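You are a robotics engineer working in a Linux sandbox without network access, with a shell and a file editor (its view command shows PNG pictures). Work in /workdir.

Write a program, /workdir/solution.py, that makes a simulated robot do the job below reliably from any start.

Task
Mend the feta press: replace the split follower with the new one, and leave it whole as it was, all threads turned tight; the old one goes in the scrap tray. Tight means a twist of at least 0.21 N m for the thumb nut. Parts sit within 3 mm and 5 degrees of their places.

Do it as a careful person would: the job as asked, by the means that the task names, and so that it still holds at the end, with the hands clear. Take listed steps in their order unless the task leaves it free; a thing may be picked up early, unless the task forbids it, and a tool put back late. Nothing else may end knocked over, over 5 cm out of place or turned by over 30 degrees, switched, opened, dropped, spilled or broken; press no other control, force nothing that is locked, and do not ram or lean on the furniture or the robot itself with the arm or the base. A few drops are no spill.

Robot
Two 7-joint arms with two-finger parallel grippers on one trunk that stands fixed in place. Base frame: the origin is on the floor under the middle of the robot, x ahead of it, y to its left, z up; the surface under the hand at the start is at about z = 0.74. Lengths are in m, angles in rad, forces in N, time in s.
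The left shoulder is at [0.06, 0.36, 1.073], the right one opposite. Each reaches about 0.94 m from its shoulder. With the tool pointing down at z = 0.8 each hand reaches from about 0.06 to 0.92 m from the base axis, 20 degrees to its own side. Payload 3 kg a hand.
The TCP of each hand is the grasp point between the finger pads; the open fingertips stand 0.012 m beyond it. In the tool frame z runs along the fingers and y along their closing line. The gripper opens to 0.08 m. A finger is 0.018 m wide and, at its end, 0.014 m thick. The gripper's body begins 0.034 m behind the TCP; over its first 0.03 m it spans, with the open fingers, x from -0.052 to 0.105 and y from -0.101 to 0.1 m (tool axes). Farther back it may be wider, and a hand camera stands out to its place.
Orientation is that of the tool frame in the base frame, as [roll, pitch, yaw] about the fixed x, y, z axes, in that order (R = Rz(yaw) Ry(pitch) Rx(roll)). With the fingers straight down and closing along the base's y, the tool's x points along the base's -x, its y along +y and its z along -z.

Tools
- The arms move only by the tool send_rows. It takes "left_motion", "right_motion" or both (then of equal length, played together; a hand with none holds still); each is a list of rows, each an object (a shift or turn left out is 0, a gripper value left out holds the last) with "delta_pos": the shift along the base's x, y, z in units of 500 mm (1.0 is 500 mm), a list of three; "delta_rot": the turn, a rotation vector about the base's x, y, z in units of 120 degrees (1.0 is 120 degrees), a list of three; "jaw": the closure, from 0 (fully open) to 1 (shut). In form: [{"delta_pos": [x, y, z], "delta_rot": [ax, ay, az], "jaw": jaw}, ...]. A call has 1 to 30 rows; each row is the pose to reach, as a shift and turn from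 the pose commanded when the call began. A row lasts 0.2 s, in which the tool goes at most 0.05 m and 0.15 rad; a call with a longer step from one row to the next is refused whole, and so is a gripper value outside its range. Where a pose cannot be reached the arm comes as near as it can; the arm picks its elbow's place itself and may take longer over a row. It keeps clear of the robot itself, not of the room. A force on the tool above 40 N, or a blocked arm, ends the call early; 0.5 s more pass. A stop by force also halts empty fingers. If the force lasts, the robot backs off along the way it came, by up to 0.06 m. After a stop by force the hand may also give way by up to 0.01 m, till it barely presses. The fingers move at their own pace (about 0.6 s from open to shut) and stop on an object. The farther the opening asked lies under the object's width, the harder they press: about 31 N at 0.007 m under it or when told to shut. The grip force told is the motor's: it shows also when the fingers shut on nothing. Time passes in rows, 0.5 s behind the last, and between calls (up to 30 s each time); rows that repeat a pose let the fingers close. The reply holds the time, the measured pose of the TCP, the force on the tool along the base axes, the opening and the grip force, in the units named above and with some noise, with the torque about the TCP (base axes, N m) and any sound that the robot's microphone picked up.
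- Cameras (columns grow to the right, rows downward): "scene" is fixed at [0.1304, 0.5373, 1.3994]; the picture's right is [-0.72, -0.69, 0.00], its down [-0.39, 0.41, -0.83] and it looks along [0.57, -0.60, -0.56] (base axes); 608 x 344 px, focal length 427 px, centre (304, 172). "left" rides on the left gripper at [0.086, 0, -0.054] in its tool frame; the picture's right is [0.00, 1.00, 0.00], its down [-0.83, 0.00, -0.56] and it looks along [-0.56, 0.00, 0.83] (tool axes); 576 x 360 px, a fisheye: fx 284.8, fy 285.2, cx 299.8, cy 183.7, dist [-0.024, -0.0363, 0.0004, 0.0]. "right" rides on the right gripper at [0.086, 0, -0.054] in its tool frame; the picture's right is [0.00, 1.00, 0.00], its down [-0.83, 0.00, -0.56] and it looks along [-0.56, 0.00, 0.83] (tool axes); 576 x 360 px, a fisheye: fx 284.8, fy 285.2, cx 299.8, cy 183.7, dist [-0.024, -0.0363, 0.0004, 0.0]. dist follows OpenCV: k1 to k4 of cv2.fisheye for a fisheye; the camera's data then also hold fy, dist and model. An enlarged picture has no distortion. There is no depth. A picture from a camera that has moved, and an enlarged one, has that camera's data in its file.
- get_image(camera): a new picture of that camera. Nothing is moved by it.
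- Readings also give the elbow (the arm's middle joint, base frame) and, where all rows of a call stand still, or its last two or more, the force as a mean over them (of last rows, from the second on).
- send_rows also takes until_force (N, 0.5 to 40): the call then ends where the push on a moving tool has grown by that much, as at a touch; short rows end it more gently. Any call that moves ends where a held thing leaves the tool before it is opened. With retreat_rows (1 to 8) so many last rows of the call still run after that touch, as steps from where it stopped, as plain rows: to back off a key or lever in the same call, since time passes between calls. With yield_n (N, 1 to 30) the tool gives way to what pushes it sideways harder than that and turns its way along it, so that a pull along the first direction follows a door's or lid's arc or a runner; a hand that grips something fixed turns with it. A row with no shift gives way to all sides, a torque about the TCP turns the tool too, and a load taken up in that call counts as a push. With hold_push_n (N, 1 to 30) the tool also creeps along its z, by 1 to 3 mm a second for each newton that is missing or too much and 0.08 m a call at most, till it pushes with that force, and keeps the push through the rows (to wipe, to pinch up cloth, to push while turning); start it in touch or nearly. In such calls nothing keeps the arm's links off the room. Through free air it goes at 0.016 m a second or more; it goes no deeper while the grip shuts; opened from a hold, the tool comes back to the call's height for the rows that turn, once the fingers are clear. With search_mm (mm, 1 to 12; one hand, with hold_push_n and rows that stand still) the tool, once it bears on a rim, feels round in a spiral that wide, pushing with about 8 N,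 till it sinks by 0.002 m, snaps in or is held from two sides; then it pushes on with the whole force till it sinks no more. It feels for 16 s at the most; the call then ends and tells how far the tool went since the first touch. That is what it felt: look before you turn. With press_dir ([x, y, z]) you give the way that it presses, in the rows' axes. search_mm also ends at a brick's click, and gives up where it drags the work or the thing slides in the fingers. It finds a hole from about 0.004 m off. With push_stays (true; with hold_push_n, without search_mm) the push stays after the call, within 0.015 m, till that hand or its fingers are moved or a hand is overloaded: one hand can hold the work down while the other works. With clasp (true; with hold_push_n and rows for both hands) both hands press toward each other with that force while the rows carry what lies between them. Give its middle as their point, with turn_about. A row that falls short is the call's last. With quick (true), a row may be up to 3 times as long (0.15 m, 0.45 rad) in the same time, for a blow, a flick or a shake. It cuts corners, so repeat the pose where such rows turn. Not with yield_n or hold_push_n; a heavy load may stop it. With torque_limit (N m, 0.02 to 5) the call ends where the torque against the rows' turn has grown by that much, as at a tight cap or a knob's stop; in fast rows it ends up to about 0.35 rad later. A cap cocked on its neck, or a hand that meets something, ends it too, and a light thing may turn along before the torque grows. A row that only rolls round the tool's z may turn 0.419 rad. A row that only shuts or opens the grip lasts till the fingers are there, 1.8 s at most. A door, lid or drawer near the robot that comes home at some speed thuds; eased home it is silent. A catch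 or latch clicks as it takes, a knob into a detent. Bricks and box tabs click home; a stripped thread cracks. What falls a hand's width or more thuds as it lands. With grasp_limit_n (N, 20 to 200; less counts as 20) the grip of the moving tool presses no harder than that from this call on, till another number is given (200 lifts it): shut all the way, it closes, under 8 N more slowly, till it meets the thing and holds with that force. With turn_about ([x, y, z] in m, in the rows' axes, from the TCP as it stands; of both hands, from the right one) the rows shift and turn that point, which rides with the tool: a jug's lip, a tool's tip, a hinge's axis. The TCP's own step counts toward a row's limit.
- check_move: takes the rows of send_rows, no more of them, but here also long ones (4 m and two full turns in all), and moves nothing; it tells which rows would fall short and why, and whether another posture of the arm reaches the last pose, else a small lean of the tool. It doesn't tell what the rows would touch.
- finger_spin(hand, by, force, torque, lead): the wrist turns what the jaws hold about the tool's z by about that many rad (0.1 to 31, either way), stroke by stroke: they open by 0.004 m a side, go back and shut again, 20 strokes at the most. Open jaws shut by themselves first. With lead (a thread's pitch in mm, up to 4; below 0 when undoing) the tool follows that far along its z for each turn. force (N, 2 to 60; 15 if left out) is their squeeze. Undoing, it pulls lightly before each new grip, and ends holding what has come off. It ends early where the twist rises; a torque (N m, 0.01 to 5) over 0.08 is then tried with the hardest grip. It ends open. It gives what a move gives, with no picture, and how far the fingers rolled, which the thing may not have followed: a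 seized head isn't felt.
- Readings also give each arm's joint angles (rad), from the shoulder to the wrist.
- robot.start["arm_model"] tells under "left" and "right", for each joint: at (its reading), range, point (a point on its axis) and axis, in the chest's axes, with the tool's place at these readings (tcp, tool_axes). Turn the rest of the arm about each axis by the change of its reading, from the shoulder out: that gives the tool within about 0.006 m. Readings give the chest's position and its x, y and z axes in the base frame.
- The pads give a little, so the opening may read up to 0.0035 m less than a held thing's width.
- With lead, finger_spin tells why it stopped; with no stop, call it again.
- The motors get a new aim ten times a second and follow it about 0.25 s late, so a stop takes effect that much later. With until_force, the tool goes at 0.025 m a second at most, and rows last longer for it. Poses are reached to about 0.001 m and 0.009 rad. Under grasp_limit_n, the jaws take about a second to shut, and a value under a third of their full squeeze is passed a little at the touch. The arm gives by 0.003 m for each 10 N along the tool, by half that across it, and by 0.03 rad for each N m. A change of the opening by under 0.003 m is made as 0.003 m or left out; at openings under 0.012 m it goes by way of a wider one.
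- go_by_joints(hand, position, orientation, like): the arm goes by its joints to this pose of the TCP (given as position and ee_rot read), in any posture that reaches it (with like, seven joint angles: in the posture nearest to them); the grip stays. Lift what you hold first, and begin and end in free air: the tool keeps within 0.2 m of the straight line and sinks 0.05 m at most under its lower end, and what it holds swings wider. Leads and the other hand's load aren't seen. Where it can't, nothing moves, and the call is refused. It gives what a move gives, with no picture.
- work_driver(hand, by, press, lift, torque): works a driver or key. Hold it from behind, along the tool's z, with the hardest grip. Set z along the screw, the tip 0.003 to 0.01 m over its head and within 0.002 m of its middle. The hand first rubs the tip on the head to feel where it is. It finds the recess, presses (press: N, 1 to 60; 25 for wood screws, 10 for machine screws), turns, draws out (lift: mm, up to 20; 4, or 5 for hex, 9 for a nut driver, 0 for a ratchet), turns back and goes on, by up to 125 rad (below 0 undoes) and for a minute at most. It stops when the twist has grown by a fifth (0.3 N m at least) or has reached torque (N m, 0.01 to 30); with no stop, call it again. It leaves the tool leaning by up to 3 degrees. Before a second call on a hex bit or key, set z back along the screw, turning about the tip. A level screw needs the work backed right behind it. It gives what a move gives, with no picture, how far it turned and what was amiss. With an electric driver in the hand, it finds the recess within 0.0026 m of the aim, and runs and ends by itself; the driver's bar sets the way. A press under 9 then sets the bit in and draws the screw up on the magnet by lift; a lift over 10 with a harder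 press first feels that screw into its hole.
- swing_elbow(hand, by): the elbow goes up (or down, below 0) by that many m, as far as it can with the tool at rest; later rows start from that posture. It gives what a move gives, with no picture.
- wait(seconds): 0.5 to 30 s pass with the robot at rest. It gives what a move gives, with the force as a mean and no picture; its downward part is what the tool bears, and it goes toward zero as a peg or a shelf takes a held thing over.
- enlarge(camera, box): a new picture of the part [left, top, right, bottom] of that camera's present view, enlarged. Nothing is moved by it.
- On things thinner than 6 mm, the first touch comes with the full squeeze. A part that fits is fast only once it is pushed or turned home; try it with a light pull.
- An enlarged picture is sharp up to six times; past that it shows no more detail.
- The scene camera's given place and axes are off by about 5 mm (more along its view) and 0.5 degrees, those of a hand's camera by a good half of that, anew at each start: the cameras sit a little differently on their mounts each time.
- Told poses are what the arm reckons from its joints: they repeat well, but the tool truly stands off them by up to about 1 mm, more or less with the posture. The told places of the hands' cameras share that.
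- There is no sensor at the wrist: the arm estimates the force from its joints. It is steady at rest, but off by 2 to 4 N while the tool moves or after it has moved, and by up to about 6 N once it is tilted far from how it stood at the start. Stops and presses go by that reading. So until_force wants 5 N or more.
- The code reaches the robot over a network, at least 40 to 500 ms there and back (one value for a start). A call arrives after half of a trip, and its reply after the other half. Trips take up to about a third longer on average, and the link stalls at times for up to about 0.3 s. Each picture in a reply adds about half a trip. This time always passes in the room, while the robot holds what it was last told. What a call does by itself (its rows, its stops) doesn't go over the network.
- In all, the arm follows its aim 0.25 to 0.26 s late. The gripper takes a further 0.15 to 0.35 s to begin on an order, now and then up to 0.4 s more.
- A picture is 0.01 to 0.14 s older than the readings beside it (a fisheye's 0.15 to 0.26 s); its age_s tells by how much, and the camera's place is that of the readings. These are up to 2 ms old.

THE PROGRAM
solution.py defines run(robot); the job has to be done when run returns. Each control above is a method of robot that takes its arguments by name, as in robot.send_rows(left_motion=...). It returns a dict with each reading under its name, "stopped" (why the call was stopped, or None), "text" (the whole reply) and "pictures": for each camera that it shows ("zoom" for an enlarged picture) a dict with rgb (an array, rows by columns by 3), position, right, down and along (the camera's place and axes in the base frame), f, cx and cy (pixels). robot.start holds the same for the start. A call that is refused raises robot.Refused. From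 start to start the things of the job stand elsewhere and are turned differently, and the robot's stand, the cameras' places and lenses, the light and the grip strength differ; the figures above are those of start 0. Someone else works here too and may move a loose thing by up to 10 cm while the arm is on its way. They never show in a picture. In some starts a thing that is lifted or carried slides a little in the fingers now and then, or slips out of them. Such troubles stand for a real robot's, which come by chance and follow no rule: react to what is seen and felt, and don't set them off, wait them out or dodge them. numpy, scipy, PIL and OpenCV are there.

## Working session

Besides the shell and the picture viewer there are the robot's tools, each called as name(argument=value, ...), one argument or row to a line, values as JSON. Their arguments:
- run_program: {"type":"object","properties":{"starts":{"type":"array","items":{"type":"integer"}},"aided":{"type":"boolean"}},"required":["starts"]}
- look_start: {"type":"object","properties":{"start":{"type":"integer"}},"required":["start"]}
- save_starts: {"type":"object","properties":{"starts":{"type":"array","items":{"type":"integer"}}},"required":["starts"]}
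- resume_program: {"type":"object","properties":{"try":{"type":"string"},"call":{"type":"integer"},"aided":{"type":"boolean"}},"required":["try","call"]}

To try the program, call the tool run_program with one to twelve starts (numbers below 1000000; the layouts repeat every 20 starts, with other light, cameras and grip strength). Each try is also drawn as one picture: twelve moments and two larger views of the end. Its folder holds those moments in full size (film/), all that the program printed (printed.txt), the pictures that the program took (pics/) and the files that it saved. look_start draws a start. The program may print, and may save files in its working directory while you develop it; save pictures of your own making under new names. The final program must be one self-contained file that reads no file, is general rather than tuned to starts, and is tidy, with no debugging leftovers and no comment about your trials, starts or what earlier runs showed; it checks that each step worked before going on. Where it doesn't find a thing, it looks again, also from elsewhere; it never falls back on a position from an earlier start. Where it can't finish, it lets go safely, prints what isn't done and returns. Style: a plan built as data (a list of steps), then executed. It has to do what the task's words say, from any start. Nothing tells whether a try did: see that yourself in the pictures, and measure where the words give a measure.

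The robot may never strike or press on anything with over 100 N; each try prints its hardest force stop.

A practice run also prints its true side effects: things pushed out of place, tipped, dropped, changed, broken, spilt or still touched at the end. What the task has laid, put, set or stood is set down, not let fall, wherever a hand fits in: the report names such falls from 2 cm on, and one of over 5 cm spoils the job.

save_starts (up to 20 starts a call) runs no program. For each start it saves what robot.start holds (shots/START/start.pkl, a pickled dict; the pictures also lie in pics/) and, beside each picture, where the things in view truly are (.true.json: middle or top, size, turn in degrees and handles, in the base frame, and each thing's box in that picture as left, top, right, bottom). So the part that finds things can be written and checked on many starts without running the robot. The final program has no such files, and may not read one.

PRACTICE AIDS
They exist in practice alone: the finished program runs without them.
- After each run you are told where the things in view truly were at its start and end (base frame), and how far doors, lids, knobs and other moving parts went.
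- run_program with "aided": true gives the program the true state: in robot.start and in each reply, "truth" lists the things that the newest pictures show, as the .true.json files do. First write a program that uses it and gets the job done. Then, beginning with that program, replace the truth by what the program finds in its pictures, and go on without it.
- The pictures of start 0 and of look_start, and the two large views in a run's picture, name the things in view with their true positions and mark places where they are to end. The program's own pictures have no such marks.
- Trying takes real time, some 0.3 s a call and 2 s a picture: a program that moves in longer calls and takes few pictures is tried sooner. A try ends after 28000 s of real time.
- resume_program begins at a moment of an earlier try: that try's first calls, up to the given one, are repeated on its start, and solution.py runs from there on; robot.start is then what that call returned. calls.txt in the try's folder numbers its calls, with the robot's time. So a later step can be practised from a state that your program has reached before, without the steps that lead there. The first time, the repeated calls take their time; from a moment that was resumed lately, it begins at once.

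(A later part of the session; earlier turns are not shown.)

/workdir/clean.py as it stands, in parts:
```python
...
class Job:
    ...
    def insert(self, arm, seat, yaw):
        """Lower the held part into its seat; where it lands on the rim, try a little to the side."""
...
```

View /workdir/v/a.png

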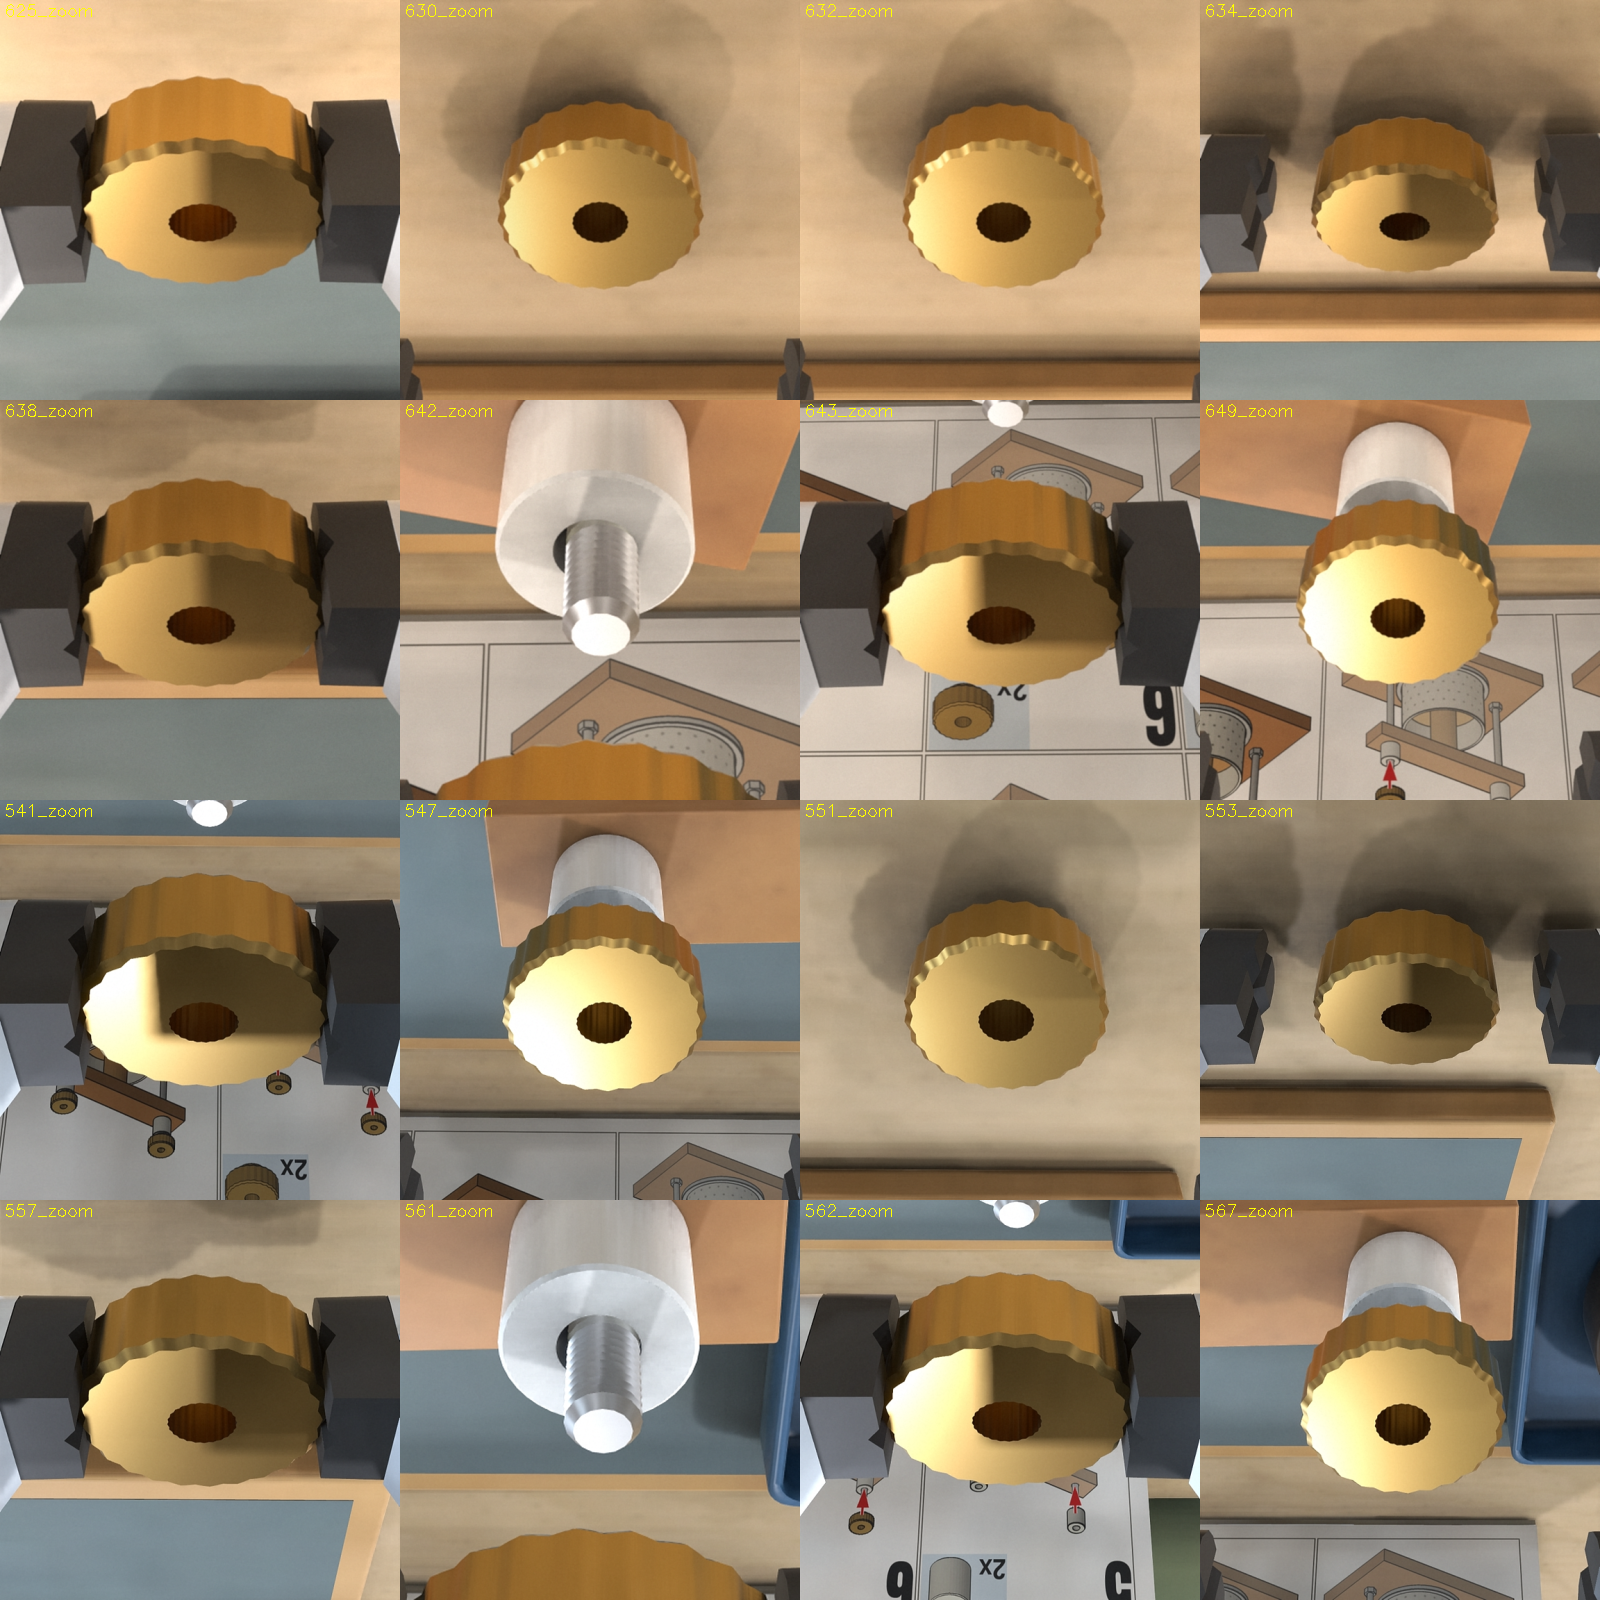

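```bash
cd /workdir; for r in 018_start48 018_start50 018_start46 018_start45 018_start47 018_start49 018_start44 018_start51 018_start56 018_start57 018_start59 017_start110 017_start111 017_start118 017_start120 019_start122 019_start124 019_start128 024_start134 024_start143; do echo $r $(grep "WRING\|STEP tighten" runs/$r/log.txt | awk '{print ($2=="STEP")? "|"$4 : $3}' | tr '\n' ' '); done; grep -n "STEP tighten" runs/018_start50/log.txt; awk '/STEP tighten left/,/STEP withdraw/' runs/018_start50/log.txt | cut -c1-175 | tail -110
```

```text
018_start48 |left -0.06 0.03 0.13 0.28 0.46 0.36 |right 0.32 0.48
018_start50 |left 0.05 0.01 0.38 0.43 |right 0.53 0.45
018_start46 |left -0.01 0.01 -0.15 0.36 0.47 |right 0.51 0.48
018_start45 |left 0.05 0.09 0.39 0.46 |right 0.48 0.48
018_start47 |left 0.06 0.05 0.38 0.40 |right 0.47 0.68
018_start49 |left -0.05 0.01 0.04 0.32 0.49 |right 0.50 0.51
018_start44 |left -0.07 0.04 0.56 0.52 |right 0.40 0.42
018_start51 |left -0.03 0.07 0.46 0.55 |right 0.63 0.54
018_start56 |left 0.03 -0.03 0.30 0.46 0.27 0.42 |right 0.39 0.64
018_start57 |left 0.03 -0.04 0.11 0.45 0.43 |right 0.58 0.44
018_start59 |left -0.04 0.11 -0.02 0.30 0.36 0.50 |right 0.54 0.50
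017_start110 |left 0.09 -0.00 0.32 0.36 0.46 |right 0.48 0.48
017_start111 |left 0.06 -0.05 0.55 0.62 |right 0.49 0.52
017_start118 |left 0.03 -0.09 0.49 0.55 |right 0.45 0.48
017_start120 |left 0.33 0.22 -0.00 0.46 |right 0.41 0.51
019_start122 |left 0.03 0.01 0.16 0.42 0.41 |right 0.40 0.57
019_start124 |left 0.10 0.05 0.08 0.50 0.48 |right 0.38 0.43
019_start128 |left -0.03 0.03 0.37 0.53 |right 0.35 0.47
024_start134 |left 0.03 0.34 0.41 |right 0.68 0.69
024_start143 |left -0.01 0.03 0.05 0.34 0.45 |right 0.45 0.47
573: 984.2 STEP tighten left nut
729:1185.6 STEP tighten right nut
1083.7   #643 r n1  [599.3, -1.6, 909.8] y1.66 e [-0.1, -0.6, 0.4] F [0.5, 0.7, 0.6] Tz -0.05 w31.0 j7 -0.66 
1085.6   #644 r n1  [599.3, -1.6, 909.8] y1.58 e [-0.1, -0.6, 0.4] F [0.8, 1.2, 0.7] Tz -0.11 w31.0 j7 -0.59 
1086.7   #645 r n1  [599.3, -1.6, 909.8] y1.50 e [-0.1, -0.6, 0.4] F [1.0, 0.6, -1.8] Tz -0.1 w31.0 j7 -0.52 
1087.8   #646 r n1  [599.3, -1.6, 909.7] y1.42 e [-0.1, -0.6, 0.4] F [2.1, 0.7, -1.2] Tz -0.16 w31.0 j7 -0.44 
1088.8   #647 r n1  [599.3, -1.6, 909.7] y1.34 e [-0.1, -0.6, 0.4] F [1.4, 0.1, -1.1] Tz -0.07 w31.0 j7 -0.37 
1089.8   #648 r n1  [599.3, -1.6, 909.7] y1.26 e [-0.1, -0.6, 0.4] F [1.9, -0.4, -1.6] Tz -0.07 w31.0 j7 -0.30 
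1090.9   #649 r n1  [599.3, -1.6, 909.7] y1.18 e [-0.1, -0.6, 0.4] F [2.1, -0.3, -0.9] Tz -0.2 w31.0 j7 -0.23 
1091.9   #650 r n1  [599.2, -1.6, 909.7] y1.10 e [-0.2, -0.6, 0.4] F [1.4, -1.1, -0.4] Tz -0.07 w31.0 j7 -0.14 
1093.0   #651 r n1  [599.3, -1.6, 909.6] y1.02 e [-0.1, -0.6, 0.3] F [1.1, 0.7, -0.9] Tz -0.1 w31.0 j7 -0.07 
1094.0   #652 r n1  [599.4, -1.6, 909.7] y0.94 e [0.0, -0.6, 0.5] F [-1.5, -1.6, 1.1] Tz 0.01 w30.8 j7 0.00 
1095.1   #653 r n1  [599.3, -1.6, 909.7] y0.86 e [-0.1, -0.6, 0.5] F [0.4, 1.7, -1.6] Tz -0.13 w30.8 j7 0.07 
1096.2   #654 r n1  [599.3, -1.6, 909.7] y0.78 e [-0.1, -0.6, 0.5] F [1.0, 1.3, -1.6] Tz 0.05 w30.8 j7 0.15 
1097.2   #655 r n1  [599.3, -1.6, 909.6] y0.70 e [-0.1, -0.6, 0.4] F [1.8, 1.1, -1.5] Tz -0.02 w30.8 j7 0.22 
1098.3   #656 r n1  [599.3, -1.6, 909.6] y0.62 e [-0.1, -0.6, 0.4] F [0.7, 0.6, -2.2] Tz -0.04 w30.8 j7 0.29 
1099.3   #657 r n1  [599.3, -1.6, 909.6] y0.54 e [-0.1, -0.6, 0.4] F [1.9, 1.0, -1.5] Tz -0.11 w30.8 j7 0.36 
1100.4   #658 r n1  [599.3, -1.5, 909.6] y0.46 e [-0.1, -0.5, 0.4] F [1.4, 1.1, -2.3] Tz -0.1 w30.8 j7 0.44 
1101.4   #659 r n1  [599.3, -1.5, 909.6] y0.38 e [-0.1, -0.5, 0.5] F [1.3, 1.2, -1.0] Tz -0.06 w30.8 j7 0.51 
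1102.5   #660 r n1  [599.3, -1.5, 909.5] y0.30 e [-0.1, -0.5, 0.4] F [2.3, 1.9, -0.6] Tz -0.08 w30.8 j7 0.58 
1103.5   #661 r n1  [599.3, -1.5, 909.6] y0.22 e [-0.1, -0.5, 0.5] F [1.7, 2.5, -0.3] Tz -0.11 w30.8 j7 0.65 
1104.6   #662 r n1  [599.3, -1.5, 909.5] y0.14 e [-0.1, -0.5, 0.4] F [1.7, 1.4, -1.0] Tz -0.08 w30.8 j7 0.72 
1106.9   #663 r n0 o43 [599.6, -1.2, 910.1] y0.14 e [0.2, -0.2, 1.0] F [1.6, 1.0, 1.7] Tz -0.11 w42.8 j7 0.72 
1110.9    steady wrist_torque -0.12
1110.9  WRING 0.01 []
1114.1   #668 r n8 o43 [600.0, -1.3, 909.9] y3.01 e [0.6, -0.3, 0.8] F [1.9, 0.6, 3.0] Tz -0.12 w42.8 j7 -1.92 
1114.1  GAUGE 157_r_left_nut OK 0.77/0.69 w0.24 [600.1, -0.4, 894.8] d [-0.1, 0.3, -1.1] yaw 27.8 tilt 0.7  
1118.8    steady wrist_torque -0.16
1120.8   #673 r n0 o0 [600.0, -1.5, 910.0] y3.01 e [0.6, -0.5, 0.9] F [3.0, -2.3, 2.9] Tz -0.15 w31.3 j7 -1.91 
1121.8   #674 r n1  [600.0, -1.5, 910.0] y2.93 e [0.6, -0.5, 0.9] F [2.7, -1.7, 2.8] Tz -0.03 w31.3 j7 -1.84 
1122.9   #675 r n1  [599.9, -1.5, 910.0] y2.85 e [0.5, -0.5, 0.9] F [4.3, -1.0, 0.9] Tz -0.21 w31.3 j7 -1.77 
1124.0   #676 r n1  [599.9, -1.6, 909.9] y2.77 e [0.5, -0.6, 0.9] F [3.9, -0.5, 2.3] Tz 0.08 w31.3 j7 -1.69 
1125.0   #677 r n1  [599.9, -1.6, 909.9] y2.69 e [0.5, -0.6, 0.9] F [3.9, -1.1, 1.4] Tz -0.12 w31.3 j7 -1.62 
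1126.0   #678 r n1  [599.9, -1.6, 909.9] y2.61 e [0.5, -0.6, 0.9] F [4.5, -0.9, 2.4] Tz -0.1 w31.3 j7 -1.55 
1127.1   #679 r n1  [599.9, -1.6, 909.9] y2.53 e [0.5, -0.6, 0.9] F [4.2, -2.1, 3.5] Tz -0.2 w31.3 j7 -1.48 
1128.2   #680 r n1  [599.8, -1.6, 909.9] y2.45 e [0.4, -0.6, 0.9] F [3.8, -1.5, 1.6] Tz -0.11 w31.3 j7 -1.40 
1129.2   #681 r n1  [599.8, -1.6, 909.9] y2.37 e [0.4, -0.6, 0.9] F [2.6, -2.9, 2.1] Tz -0.15 w31.3 j7 -1.33 
1130.3   #682 r n1  [599.8, -1.6, 909.8] y2.29 e [0.4, -0.6, 0.9] F [2.8, -3.6, -0.2] Tz -0.04 w31.3 j7 -1.25 
1131.4   #683 r n1  [599.8, -1.6, 909.8] y2.21 e [0.4, -0.6, 0.9] F [2.5, -2.1, -0.5] Tz -0.27 w31.3 j7 -1.17 
1132.5   #684 r n1  [599.7, -1.6, 909.8] y2.13 e [0.3, -0.6, 0.9] F [2.7, -2.5, 0.7] Tz -0.15 w31.3 j7 -1.10 
1133.5   #685 r n1  [599.7, -1.6, 909.8] y2.05 e [0.3, -0.6, 0.9] F [2.9, -1.1, 0.2] Tz 0.08 w31.3 j7 -1.02 
1134.6   #686 r n1  [599.7, -1.6, 909.7] y1.97 e [0.3, -0.6, 0.8] F [1.3, -0.9, -0.4] Tz -0.05 w31.3 j7 -0.95 
1135.6   #687 r n1  [599.7, -1.6, 909.7] y1.89 e [0.3, -0.6, 0.8] F [1.2, -1.2, 1.3] Tz 0.01 w31.3 j7 -0.89 
1136.7   #688 r n1  [599.6, -1.6, 909.7] y1.81 e [0.2, -0.6, 0.8] F [1.8, -0.1, 0.9] Tz 0.14 w31.3 j7 -0.81 
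1137.8   #689 r n1  [599.6, -1.6, 909.7] y1.73 e [0.2, -0.6, 0.9] F [3.0, 0.5, 1.0] Tz 0.06 w31.3 j7 -0.74 
1138.8   #690 r n1  [599.6, -1.6, 909.7] y1.65 e [0.2, -0.6, 0.9] F [0.0, 1.1, 2.4] Tz 0.07 w31.3 j7 -0.67 
1139.9   #691 r n1  [599.4, -1.8, 909.5] y1.57 e [0.0, -0.8, 0.7] F [0.0, -0.2, 3.6] Tz 0.04 w31.3 j7 -0.59 
1140.9   #692 r n1  [599.4, -1.8, 909.5] y1.49 e [0.0, -0.8, 0.7] F [0.1, -0.2, 2.7] Tz 0.02 w31.3 j7 -0.52 
1142.0   #693 r n1  [599.3, -1.9, 909.5] y1.41 e [-0.1, -0.9, 0.7] F [-0.6, -1.2, 2.6] Tz -0.06 w31.3 j7 -0.44 
1143.1   #694 r n1  [599.4, -1.5, 909.5] y1.33 e [0.0, -0.5, 0.7] F [1.1, 3.1, 1.3] Tz -0.02 w31.0 j7 -0.36 
1144.2   #695 r n1  [599.4, -1.4, 909.6] y1.25 e [0.0, -0.4, 0.9] F [3.3, 3.1, 0.6] Tz 0.04 w30.4 j7 -0.28 
1145.2   #696 r n1  [599.4, -1.4, 909.6] y1.17 e [0.0, -0.4, 0.9] F [1.5, 1.2, 0.3] Tz -0.09 w29.5 j7 -0.21 
1146.3   #697 r n1  [599.4, -1.4, 909.7] y1.09 e [0.0, -0.4, 1.0] F [0.7, 0.6, 0.3] Tz 0.14 w29.3 j7 -0.15 
1147.4   #698 r n1  [599.4, -1.4, 909.6] y1.01 e [0.0, -0.4, 0.9] F [2.2, 2.3, 0.1] Tz 0.25 w29.3 j7 -0.07 
1148.5   #699 r n1  [599.4, -1.4, 909.6] y0.97 e [0.0, -0.4, 0.9] F [0.1, 0.0, -0.5] Tz 0.08 w29.3 j7 -0.04 
1149.5   #700 r n1  [599.4, -1.4, 909.6] y0.89 e [0.0, -0.4, 0.9] F [2.6, 2.8, 1.0] Tz 0.17 w29.3 j7 0.03 
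1150.6   #701 r n1  [599.4, -1.4, 909.6] y0.85 e [0.0, -0.4, 0.9] F [1.4, 3.0, 0.9] Tz 0.15 w29.3 j7 0.07 
1151.7   #702 r n1  [599.6, -1.3, 909.6] y0.77 e [0.2, -0.3, 1.0] F [1.4, 1.8, 1.9] Tz 0.4 w29.3 j7 0.13 
1153.1   #703 r n0 o43 [599.4, -1.1, 909.7] y0.77 e [0.0, -0.1, 1.1] F [1.9, 1.6, 1.7] Tz -0.05 w43.4 j7 0.15 
1157.2    steady wrist_torque -0.05
1157.2  WRING 0.38 []
1160.3   #708 r n8 o43 [599.7, -1.1, 910.0] y-2.61 e [0.3, -0.1, 1.4] F [1.4, 0.4, 1.7] Tz -0.01 w43.4 j7 -2.54 
1160.3  GAUGE 158_r_left_nut OK 0.74/0.67 w0.25 [600.5, -0.4, 894.9] d [0.4, -0.0, 0.1] yaw 27.8 tilt 0.8  
1165.2    steady wrist_torque -0.17
1167.3   #713 r n0 o0 [599.6, -1.0, 909.7] y-2.61 e [0.2, 0.0, 1.1] F [-0.4, 0.2, 7.2] Tz -0.07 w31.1 j7 -2.54 
1168.3   #714 r n1  [599.5, -1.1, 909.7] y-2.69 e [0.1, -0.1, 1.1] F [0.3, -0.1, 6.1] Tz -0.03 w31.3 j7 -2.47 
1169.5   #715 r n1  [599.4, -1.1, 909.7] y-2.77 e [0.0, -0.1, 1.1] F [1.7, 1.6, 3.3] Tz -0.12 w31.5 j7 -2.39 
1170.5   #716 r n1  [599.3, -1.1, 909.8] y-2.85 e [-0.1, -0.1, 1.2] F [-0.5, -0.3, 5.5] Tz 0.11 w31.5 j7 -2.32 
1171.6   #717 r n1  [599.1, -1.1, 909.9] y-2.93 e [-0.3, -0.1, 1.3] F [1.7, 1.6, 4.5] Tz 0.04 w31.1 j7 -2.24 
1172.7   #718 r n1  [598.9, -1.1, 909.9] y-3.01 e [-0.5, -0.1, 1.3] F [1.4, -0.5, 2.0] Tz -0.31 w30.6 j7 -2.16 
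1173.7   #719 r n1  [598.8, -1.0, 909.8] y-3.09 e [-0.6, 0.0, 1.3] F [2.4, 1.5, 1.3] Tz -0.31 w29.7 j7 -2.08 
1174.8   #720 r n1  [598.9, -0.9, 909.9] y3.11 e [-0.5, 0.1, 1.4] F [-0.8, -0.6, 3.4] Tz 0.23 w29.3 j7 -2.02 
1175.8   #721 r n1  [599.0, -0.9, 909.9] y3.07 e [-0.4, 0.1, 1.4] F [0.9, 2.1, 5.8] Tz 0.09 w29.3 j7 -1.99 
1176.9   #722 r n1  [599.2, -0.8, 909.8] y2.99 e [-0.2, 0.2, 1.3] F [-0.5, -1.2, 5.9] Tz 0.52 w29.3 j7 -1.92 
1178.3   #723 r n0 o43 [599.2, -0.8, 909.8] y2.99 e [-0.2, 0.2, 1.3] F [1.7, 1.8, 1.4] Tz -0.07 w43.4 j7 -1.90 
1179.6   #724 r n2  [598.9, -2.2, 909.9] y2.99 e [0.1, -0.4, 1.4] F [2.4, 1.9, 1.1] Tz -0.07 w43.4 j7 -1.90 
1183.6    steady wrist_torque -0.07
1183.6  WRING 0.43 []
1185.6   #729 r n3  [598.8, -2.0, 949.9] y2.99 e [-0.0, -0.2, 1.4] F [2.1, 0.9, 1.6] Tz -0.12 w43.4 j7 -1.92 
1185.6 STEP tighten right nut
1186.9   #730 r n2  [598.6, -1.9, 956.8] y2.99 e [-0.2, -0.1, 1.8] F [2.9, 2.0, 2.3] Tz -0.16 w43.4 j7 -1.93 
1192.8   #731 r n23 o51 [604.7, -152.1, 957.2] y0.00 e [0.2, -0.6, 2.2] F [1.3, 0.4, -0.1] Tz -0.26 w51.3 j7 0.57 
1194.1   #732 r n2  [603.8, -150.7, 951.1] y0.00 e [-0.7, 0.8, -0.7] F [2.4, 0.3, -1.2] Tz -0.15 w51.3 j7 0.59 
1194.1  GAUGE 159_r_right_nut OK 0.80/0.67 w0.22 [603.7, -150.0, 895.9] d [-1.0, 1.5, 0.1] yaw -142.0 tilt 0.8  
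1197.6   #734 r n10  [603.8, -149.4, 909.4] y0.00 e [-0.1, 0.5, -0.5] F [1.7, 1.9, -0.1] Tz 0.15 w51.3 j7 0.64 
1197.6  GAUGE 160_r_right_nut OK 0.79/0.67 w0.30 [603.6, -150.0, 895.4] d [-0.1, -0.1, -0.5] yaw -142.0 tilt 0.8  
1199.4   #736 r n2  [604.0, -149.5, 908.6] y0.00 e [0.2, 0.5, -0.8] F [1.4, 1.5, -0.1] Tz 0.07 w51.3 j7 0.64 
1202.5   #737 r n9 o43 [603.4, -149.0, 909.2] y-2.89 e [-0.4, 1.0, -0.2] F [1.6, 1.2, 1.0] Tz -0.24 w43.4 j7 -2.43 
1202.5  GAUGE 161_r_right_nut OK 0.77/0.71 w0.24 [604.6, -149.8, 895.4] d [1.0, 0.2, 0.0] yaw -142.0 tilt 0.7  
1207.1    steady wrist_torque -0.19
1209.1   #742 r n0 o0 [604.1, -151.5, 909.1] y-2.89 e [0.3, -1.5, -0.3] F [1.6, -5.5, 8.2] Tz -0.3 w29.5 j7 -2.42 
1210.2   #743 r n1  [603.9, -151.6, 908.9] y-2.97 e [0.1, -1.6, -0.4] F [-2.6, -3.5, 10.7] Tz -0.17 w29.5 j7 -2.35 
1211.2   #744 r n1  [603.4, -151.2, 908.9] y-3.05 e [-0.4, -1.2, -0.4] F [3.1, 0.1, 0.4] Tz 0.23 w29.7 j7 -2.29 
1212.3   #745 r n1  [602.7, -151.2, 908.6] y-3.09 e [-1.1, -1.2, -0.7] F [1.3, 1.4, 0.8] Tz 0.49 w29.9 j7 -2.26 
1214.6   #746 r n0 o43 [602.9, -151.2, 908.4] y-3.09 e [-0.9, -1.2, -0.9] F [3.3, 3.3, 1.5] Tz -0.15 w42.7 j7 -2.27 
1218.6    steady wrist_torque -0.15
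1218.6  WRING 0.53 []
1220.4   #751 r n1 o43 [603.9, -149.1, 908.7] y-2.92 e [0.1, 0.9, -0.6] F [2.6, 0.4, 2.3] Tz -0.24 w42.7 j7 -2.41 
1220.4  GAUGE 162_r_right_nut OK 0.78/0.70 w0.24 [601.5, -151.1, 895.5] d [-3.0, -1.3, 0.1] yaw -142.0 tilt 0.6  
1222.3   #753 r n2  [602.1, -151.5, 909.6] y-2.92 e [0.0, -0.1, -0.3] F [4.2, 1.0, 1.2] Tz 0.0 w42.7 j7 -2.41 
1226.3    steady wrist_torque 0.01
1228.3   #757 r n0 o0 [602.2, -152.0, 909.5] y-2.92 e [0.1, -0.6, -0.4] F [5.2, -1.7, 1.8] Tz -0.07 w31.0 j7 -2.41 
1229.4   #758 r n1  [602.4, -151.8, 909.5] y-3.00 e [0.3, -0.4, -0.3] F [3.9, 0.7, 0.6] Tz -0.06 w30.4 j7 -2.34 
1230.4   #759 r n1  [602.6, -152.1, 909.5] y-3.08 e [0.5, -0.7, -0.3] F [5.2, -1.8, 1.6] Tz -0.3 w29.3 j7 -2.26 
1231.5   #760 r n1  [600.7, -152.0, 909.6] y3.13 e [-1.4, -0.6, -0.2] F [-0.6, -4.1, 0.1] Tz 0.49 w29.5 j7 -2.21 
1232.5   #761 r n1  [600.8, -152.1, 909.5] y3.09 e [-1.3, -0.7, -0.3] F [-1.5, -4.2, 0.7] Tz 0.32 w29.9 j7 -2.17 
1234.2   #762 r n0 o43 [601.5, -151.9, 909.3] y3.09 e [-0.6, -0.5, -0.5] F [1.0, 0.0, 0.5] Tz -0.08 w42.8 j7 -2.17 
1235.5   #763 r n2  [601.5, -152.0, 909.3] y3.09 e [0.1, 0.5, -0.5] F [1.6, -0.3, 1.1] Tz -0.09 w42.8 j7 -2.16 
1239.5    steady wrist_torque -0.09
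1239.5  WRING 0.45 []
1241.5   #768 r n3  [601.4, -151.7, 949.3] y3.09 e [-0.0, 0.8, -0.5] F [1.6, 0.2, -0.3] Tz -0.16 w42.8 j7 -2.20 
1241.5 STEP withdraw
```

```bash
cd /workdir; cat drill.py; cat build.sh; cp clean.py final_025.py; cmp final_025.py runs/025_start52/solution.py && echo "final_025.py = version tried in run 025"
```

```text
# ================= staged random drops (aided runs only), to practise the recovery
_RNG=[None]; _DUE=[None]; _SEEN=set(); _STEP=[None]
_OFF={'nut':(.75,.005,.075),'spacer':(.7,.032,.085),'crossbar':(.7,.048,.15),'follower':(.2,.055,.22)}
_ON={'nut':(.1,.05,.36),'spacer':(.1,.05,.36),'crossbar':(.3,.05,.36),'follower':(.2,.05,.36)}
_pk0=Job.pick
def _pick(s,arm,thing):
    key=(_STEP[0],thing.name); _DUE[0]=None
    if _RNG[0] is not None and key not in _SEEN and _STEP[0] and thing.name in _STEP[0]:
        _SEEN.add(key)
        odds,lo,hi=(_OFF if thing.seated else _ON)[thing.name.split()[-1]]
        if _RNG[0].random()<odds: _DUE[0]=_RNG[0].uniform(lo,hi)
    _pk0(s,arm,thing)
Job.pick=_pick
_send1=Arm.send
def _s2(s,steps,opening=None,**kw):
    if s.held and _DUE[0] is not None and steps:
        last=np.zeros(3)
        for i,(p,_) in enumerate(steps):
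            d=np.linalg.norm(p-last)
            if d>=_DUE[0]:
                k=_DUE[0]/d; _DUE[0]=None; thing=s.held
                if kw.get('until_force'): break
                _send1(s,steps[:i]+[(last+k*(p-last),steps[i][1])],opening,**kw)
                _log('DROP',thing.name,_r(s.tool.p)); print('DROP',thing.name,_r(s.tool.p,d=0))
                s.held=None; _send1(s,[],s.opening+0.008); s.pause(); s.held=thing
                _send1(s,[],0.0)
                return _send1(s,[(q-(last+k*(p-last)),r-steps[i][1]) for q,r in steps[i:]])
            _DUE[0]-=d; last=p
    return _send1(s,steps,opening,**kw)
Arm.send=_s2
_co=carry_out
def carry_out(robot,job,action,arguments):
    if max(x.reply['time'] for x in job.arms.values())>1280 and _RNG[0] is not None: _log('CUT'); return False
    _STEP[0]=(action.__name__,*arguments); return _co(robot,job,action,arguments)
_run=run
_fi=Job.find; _LOST=[0]
def _find(s,arm,thing):
    if _LOST[0]>1 or max(x.reply['time'] for x in s.arms.values())>1500: raise Trouble('given up')
    try: return _fi(s,arm,thing)
    except Trouble as e:
        _LOST[0]+='not found' in str(e); raise
Job.find=_find
def run(robot):
    if robot.start.get('truth'):
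        _RNG[0]=np.random.default_rng(int(robot.start['pictures']['scene']['rgb'].sum()))
        if _RNG[0].random()<.2: _RNG[0]=None
    _run(robot)
cd /workdir; cat src/[a-h]_*.py > clean.py; if [ "$1" = clean ]; then cp clean.py solution.py; else cat clean.py dev.py > solution.py; fi; python3 -c "import solution" && python3 -m pyflakes clean.py 2>/dev/null; wc -l solution.py
final_025.py = version tried in run 025
```

```bash
cd /workdir; sed -i "s/^_OFF=.*/_OFF={'nut':(.55,.005,.2),'spacer':(.55,.032,.2),'crossbar':(.55,.048,.25),'follower':(.35,.055,.3)}/; s/^_ON=.*/_ON={'nut':(.25,.05,.4),'spacer':(.25,.05,.4),'crossbar':(.35,.05,.4),'follower':(.35,.05,.4)}/; s/random()<.2: _RNG/random()<.0: _RNG/" drill.py; cat clean.py dev.py drill.py > drill_all.py; cat > solution.py <<'EOF'
"""Practice drill only: loads the drill build from another file."""
import sys
sys.path.insert(0, "/workdir")
from drill_all import run
EOF
python3 -c "import solution; print(solution.run)"
```

```text
<function run at 0x7fd37735ade0>
```

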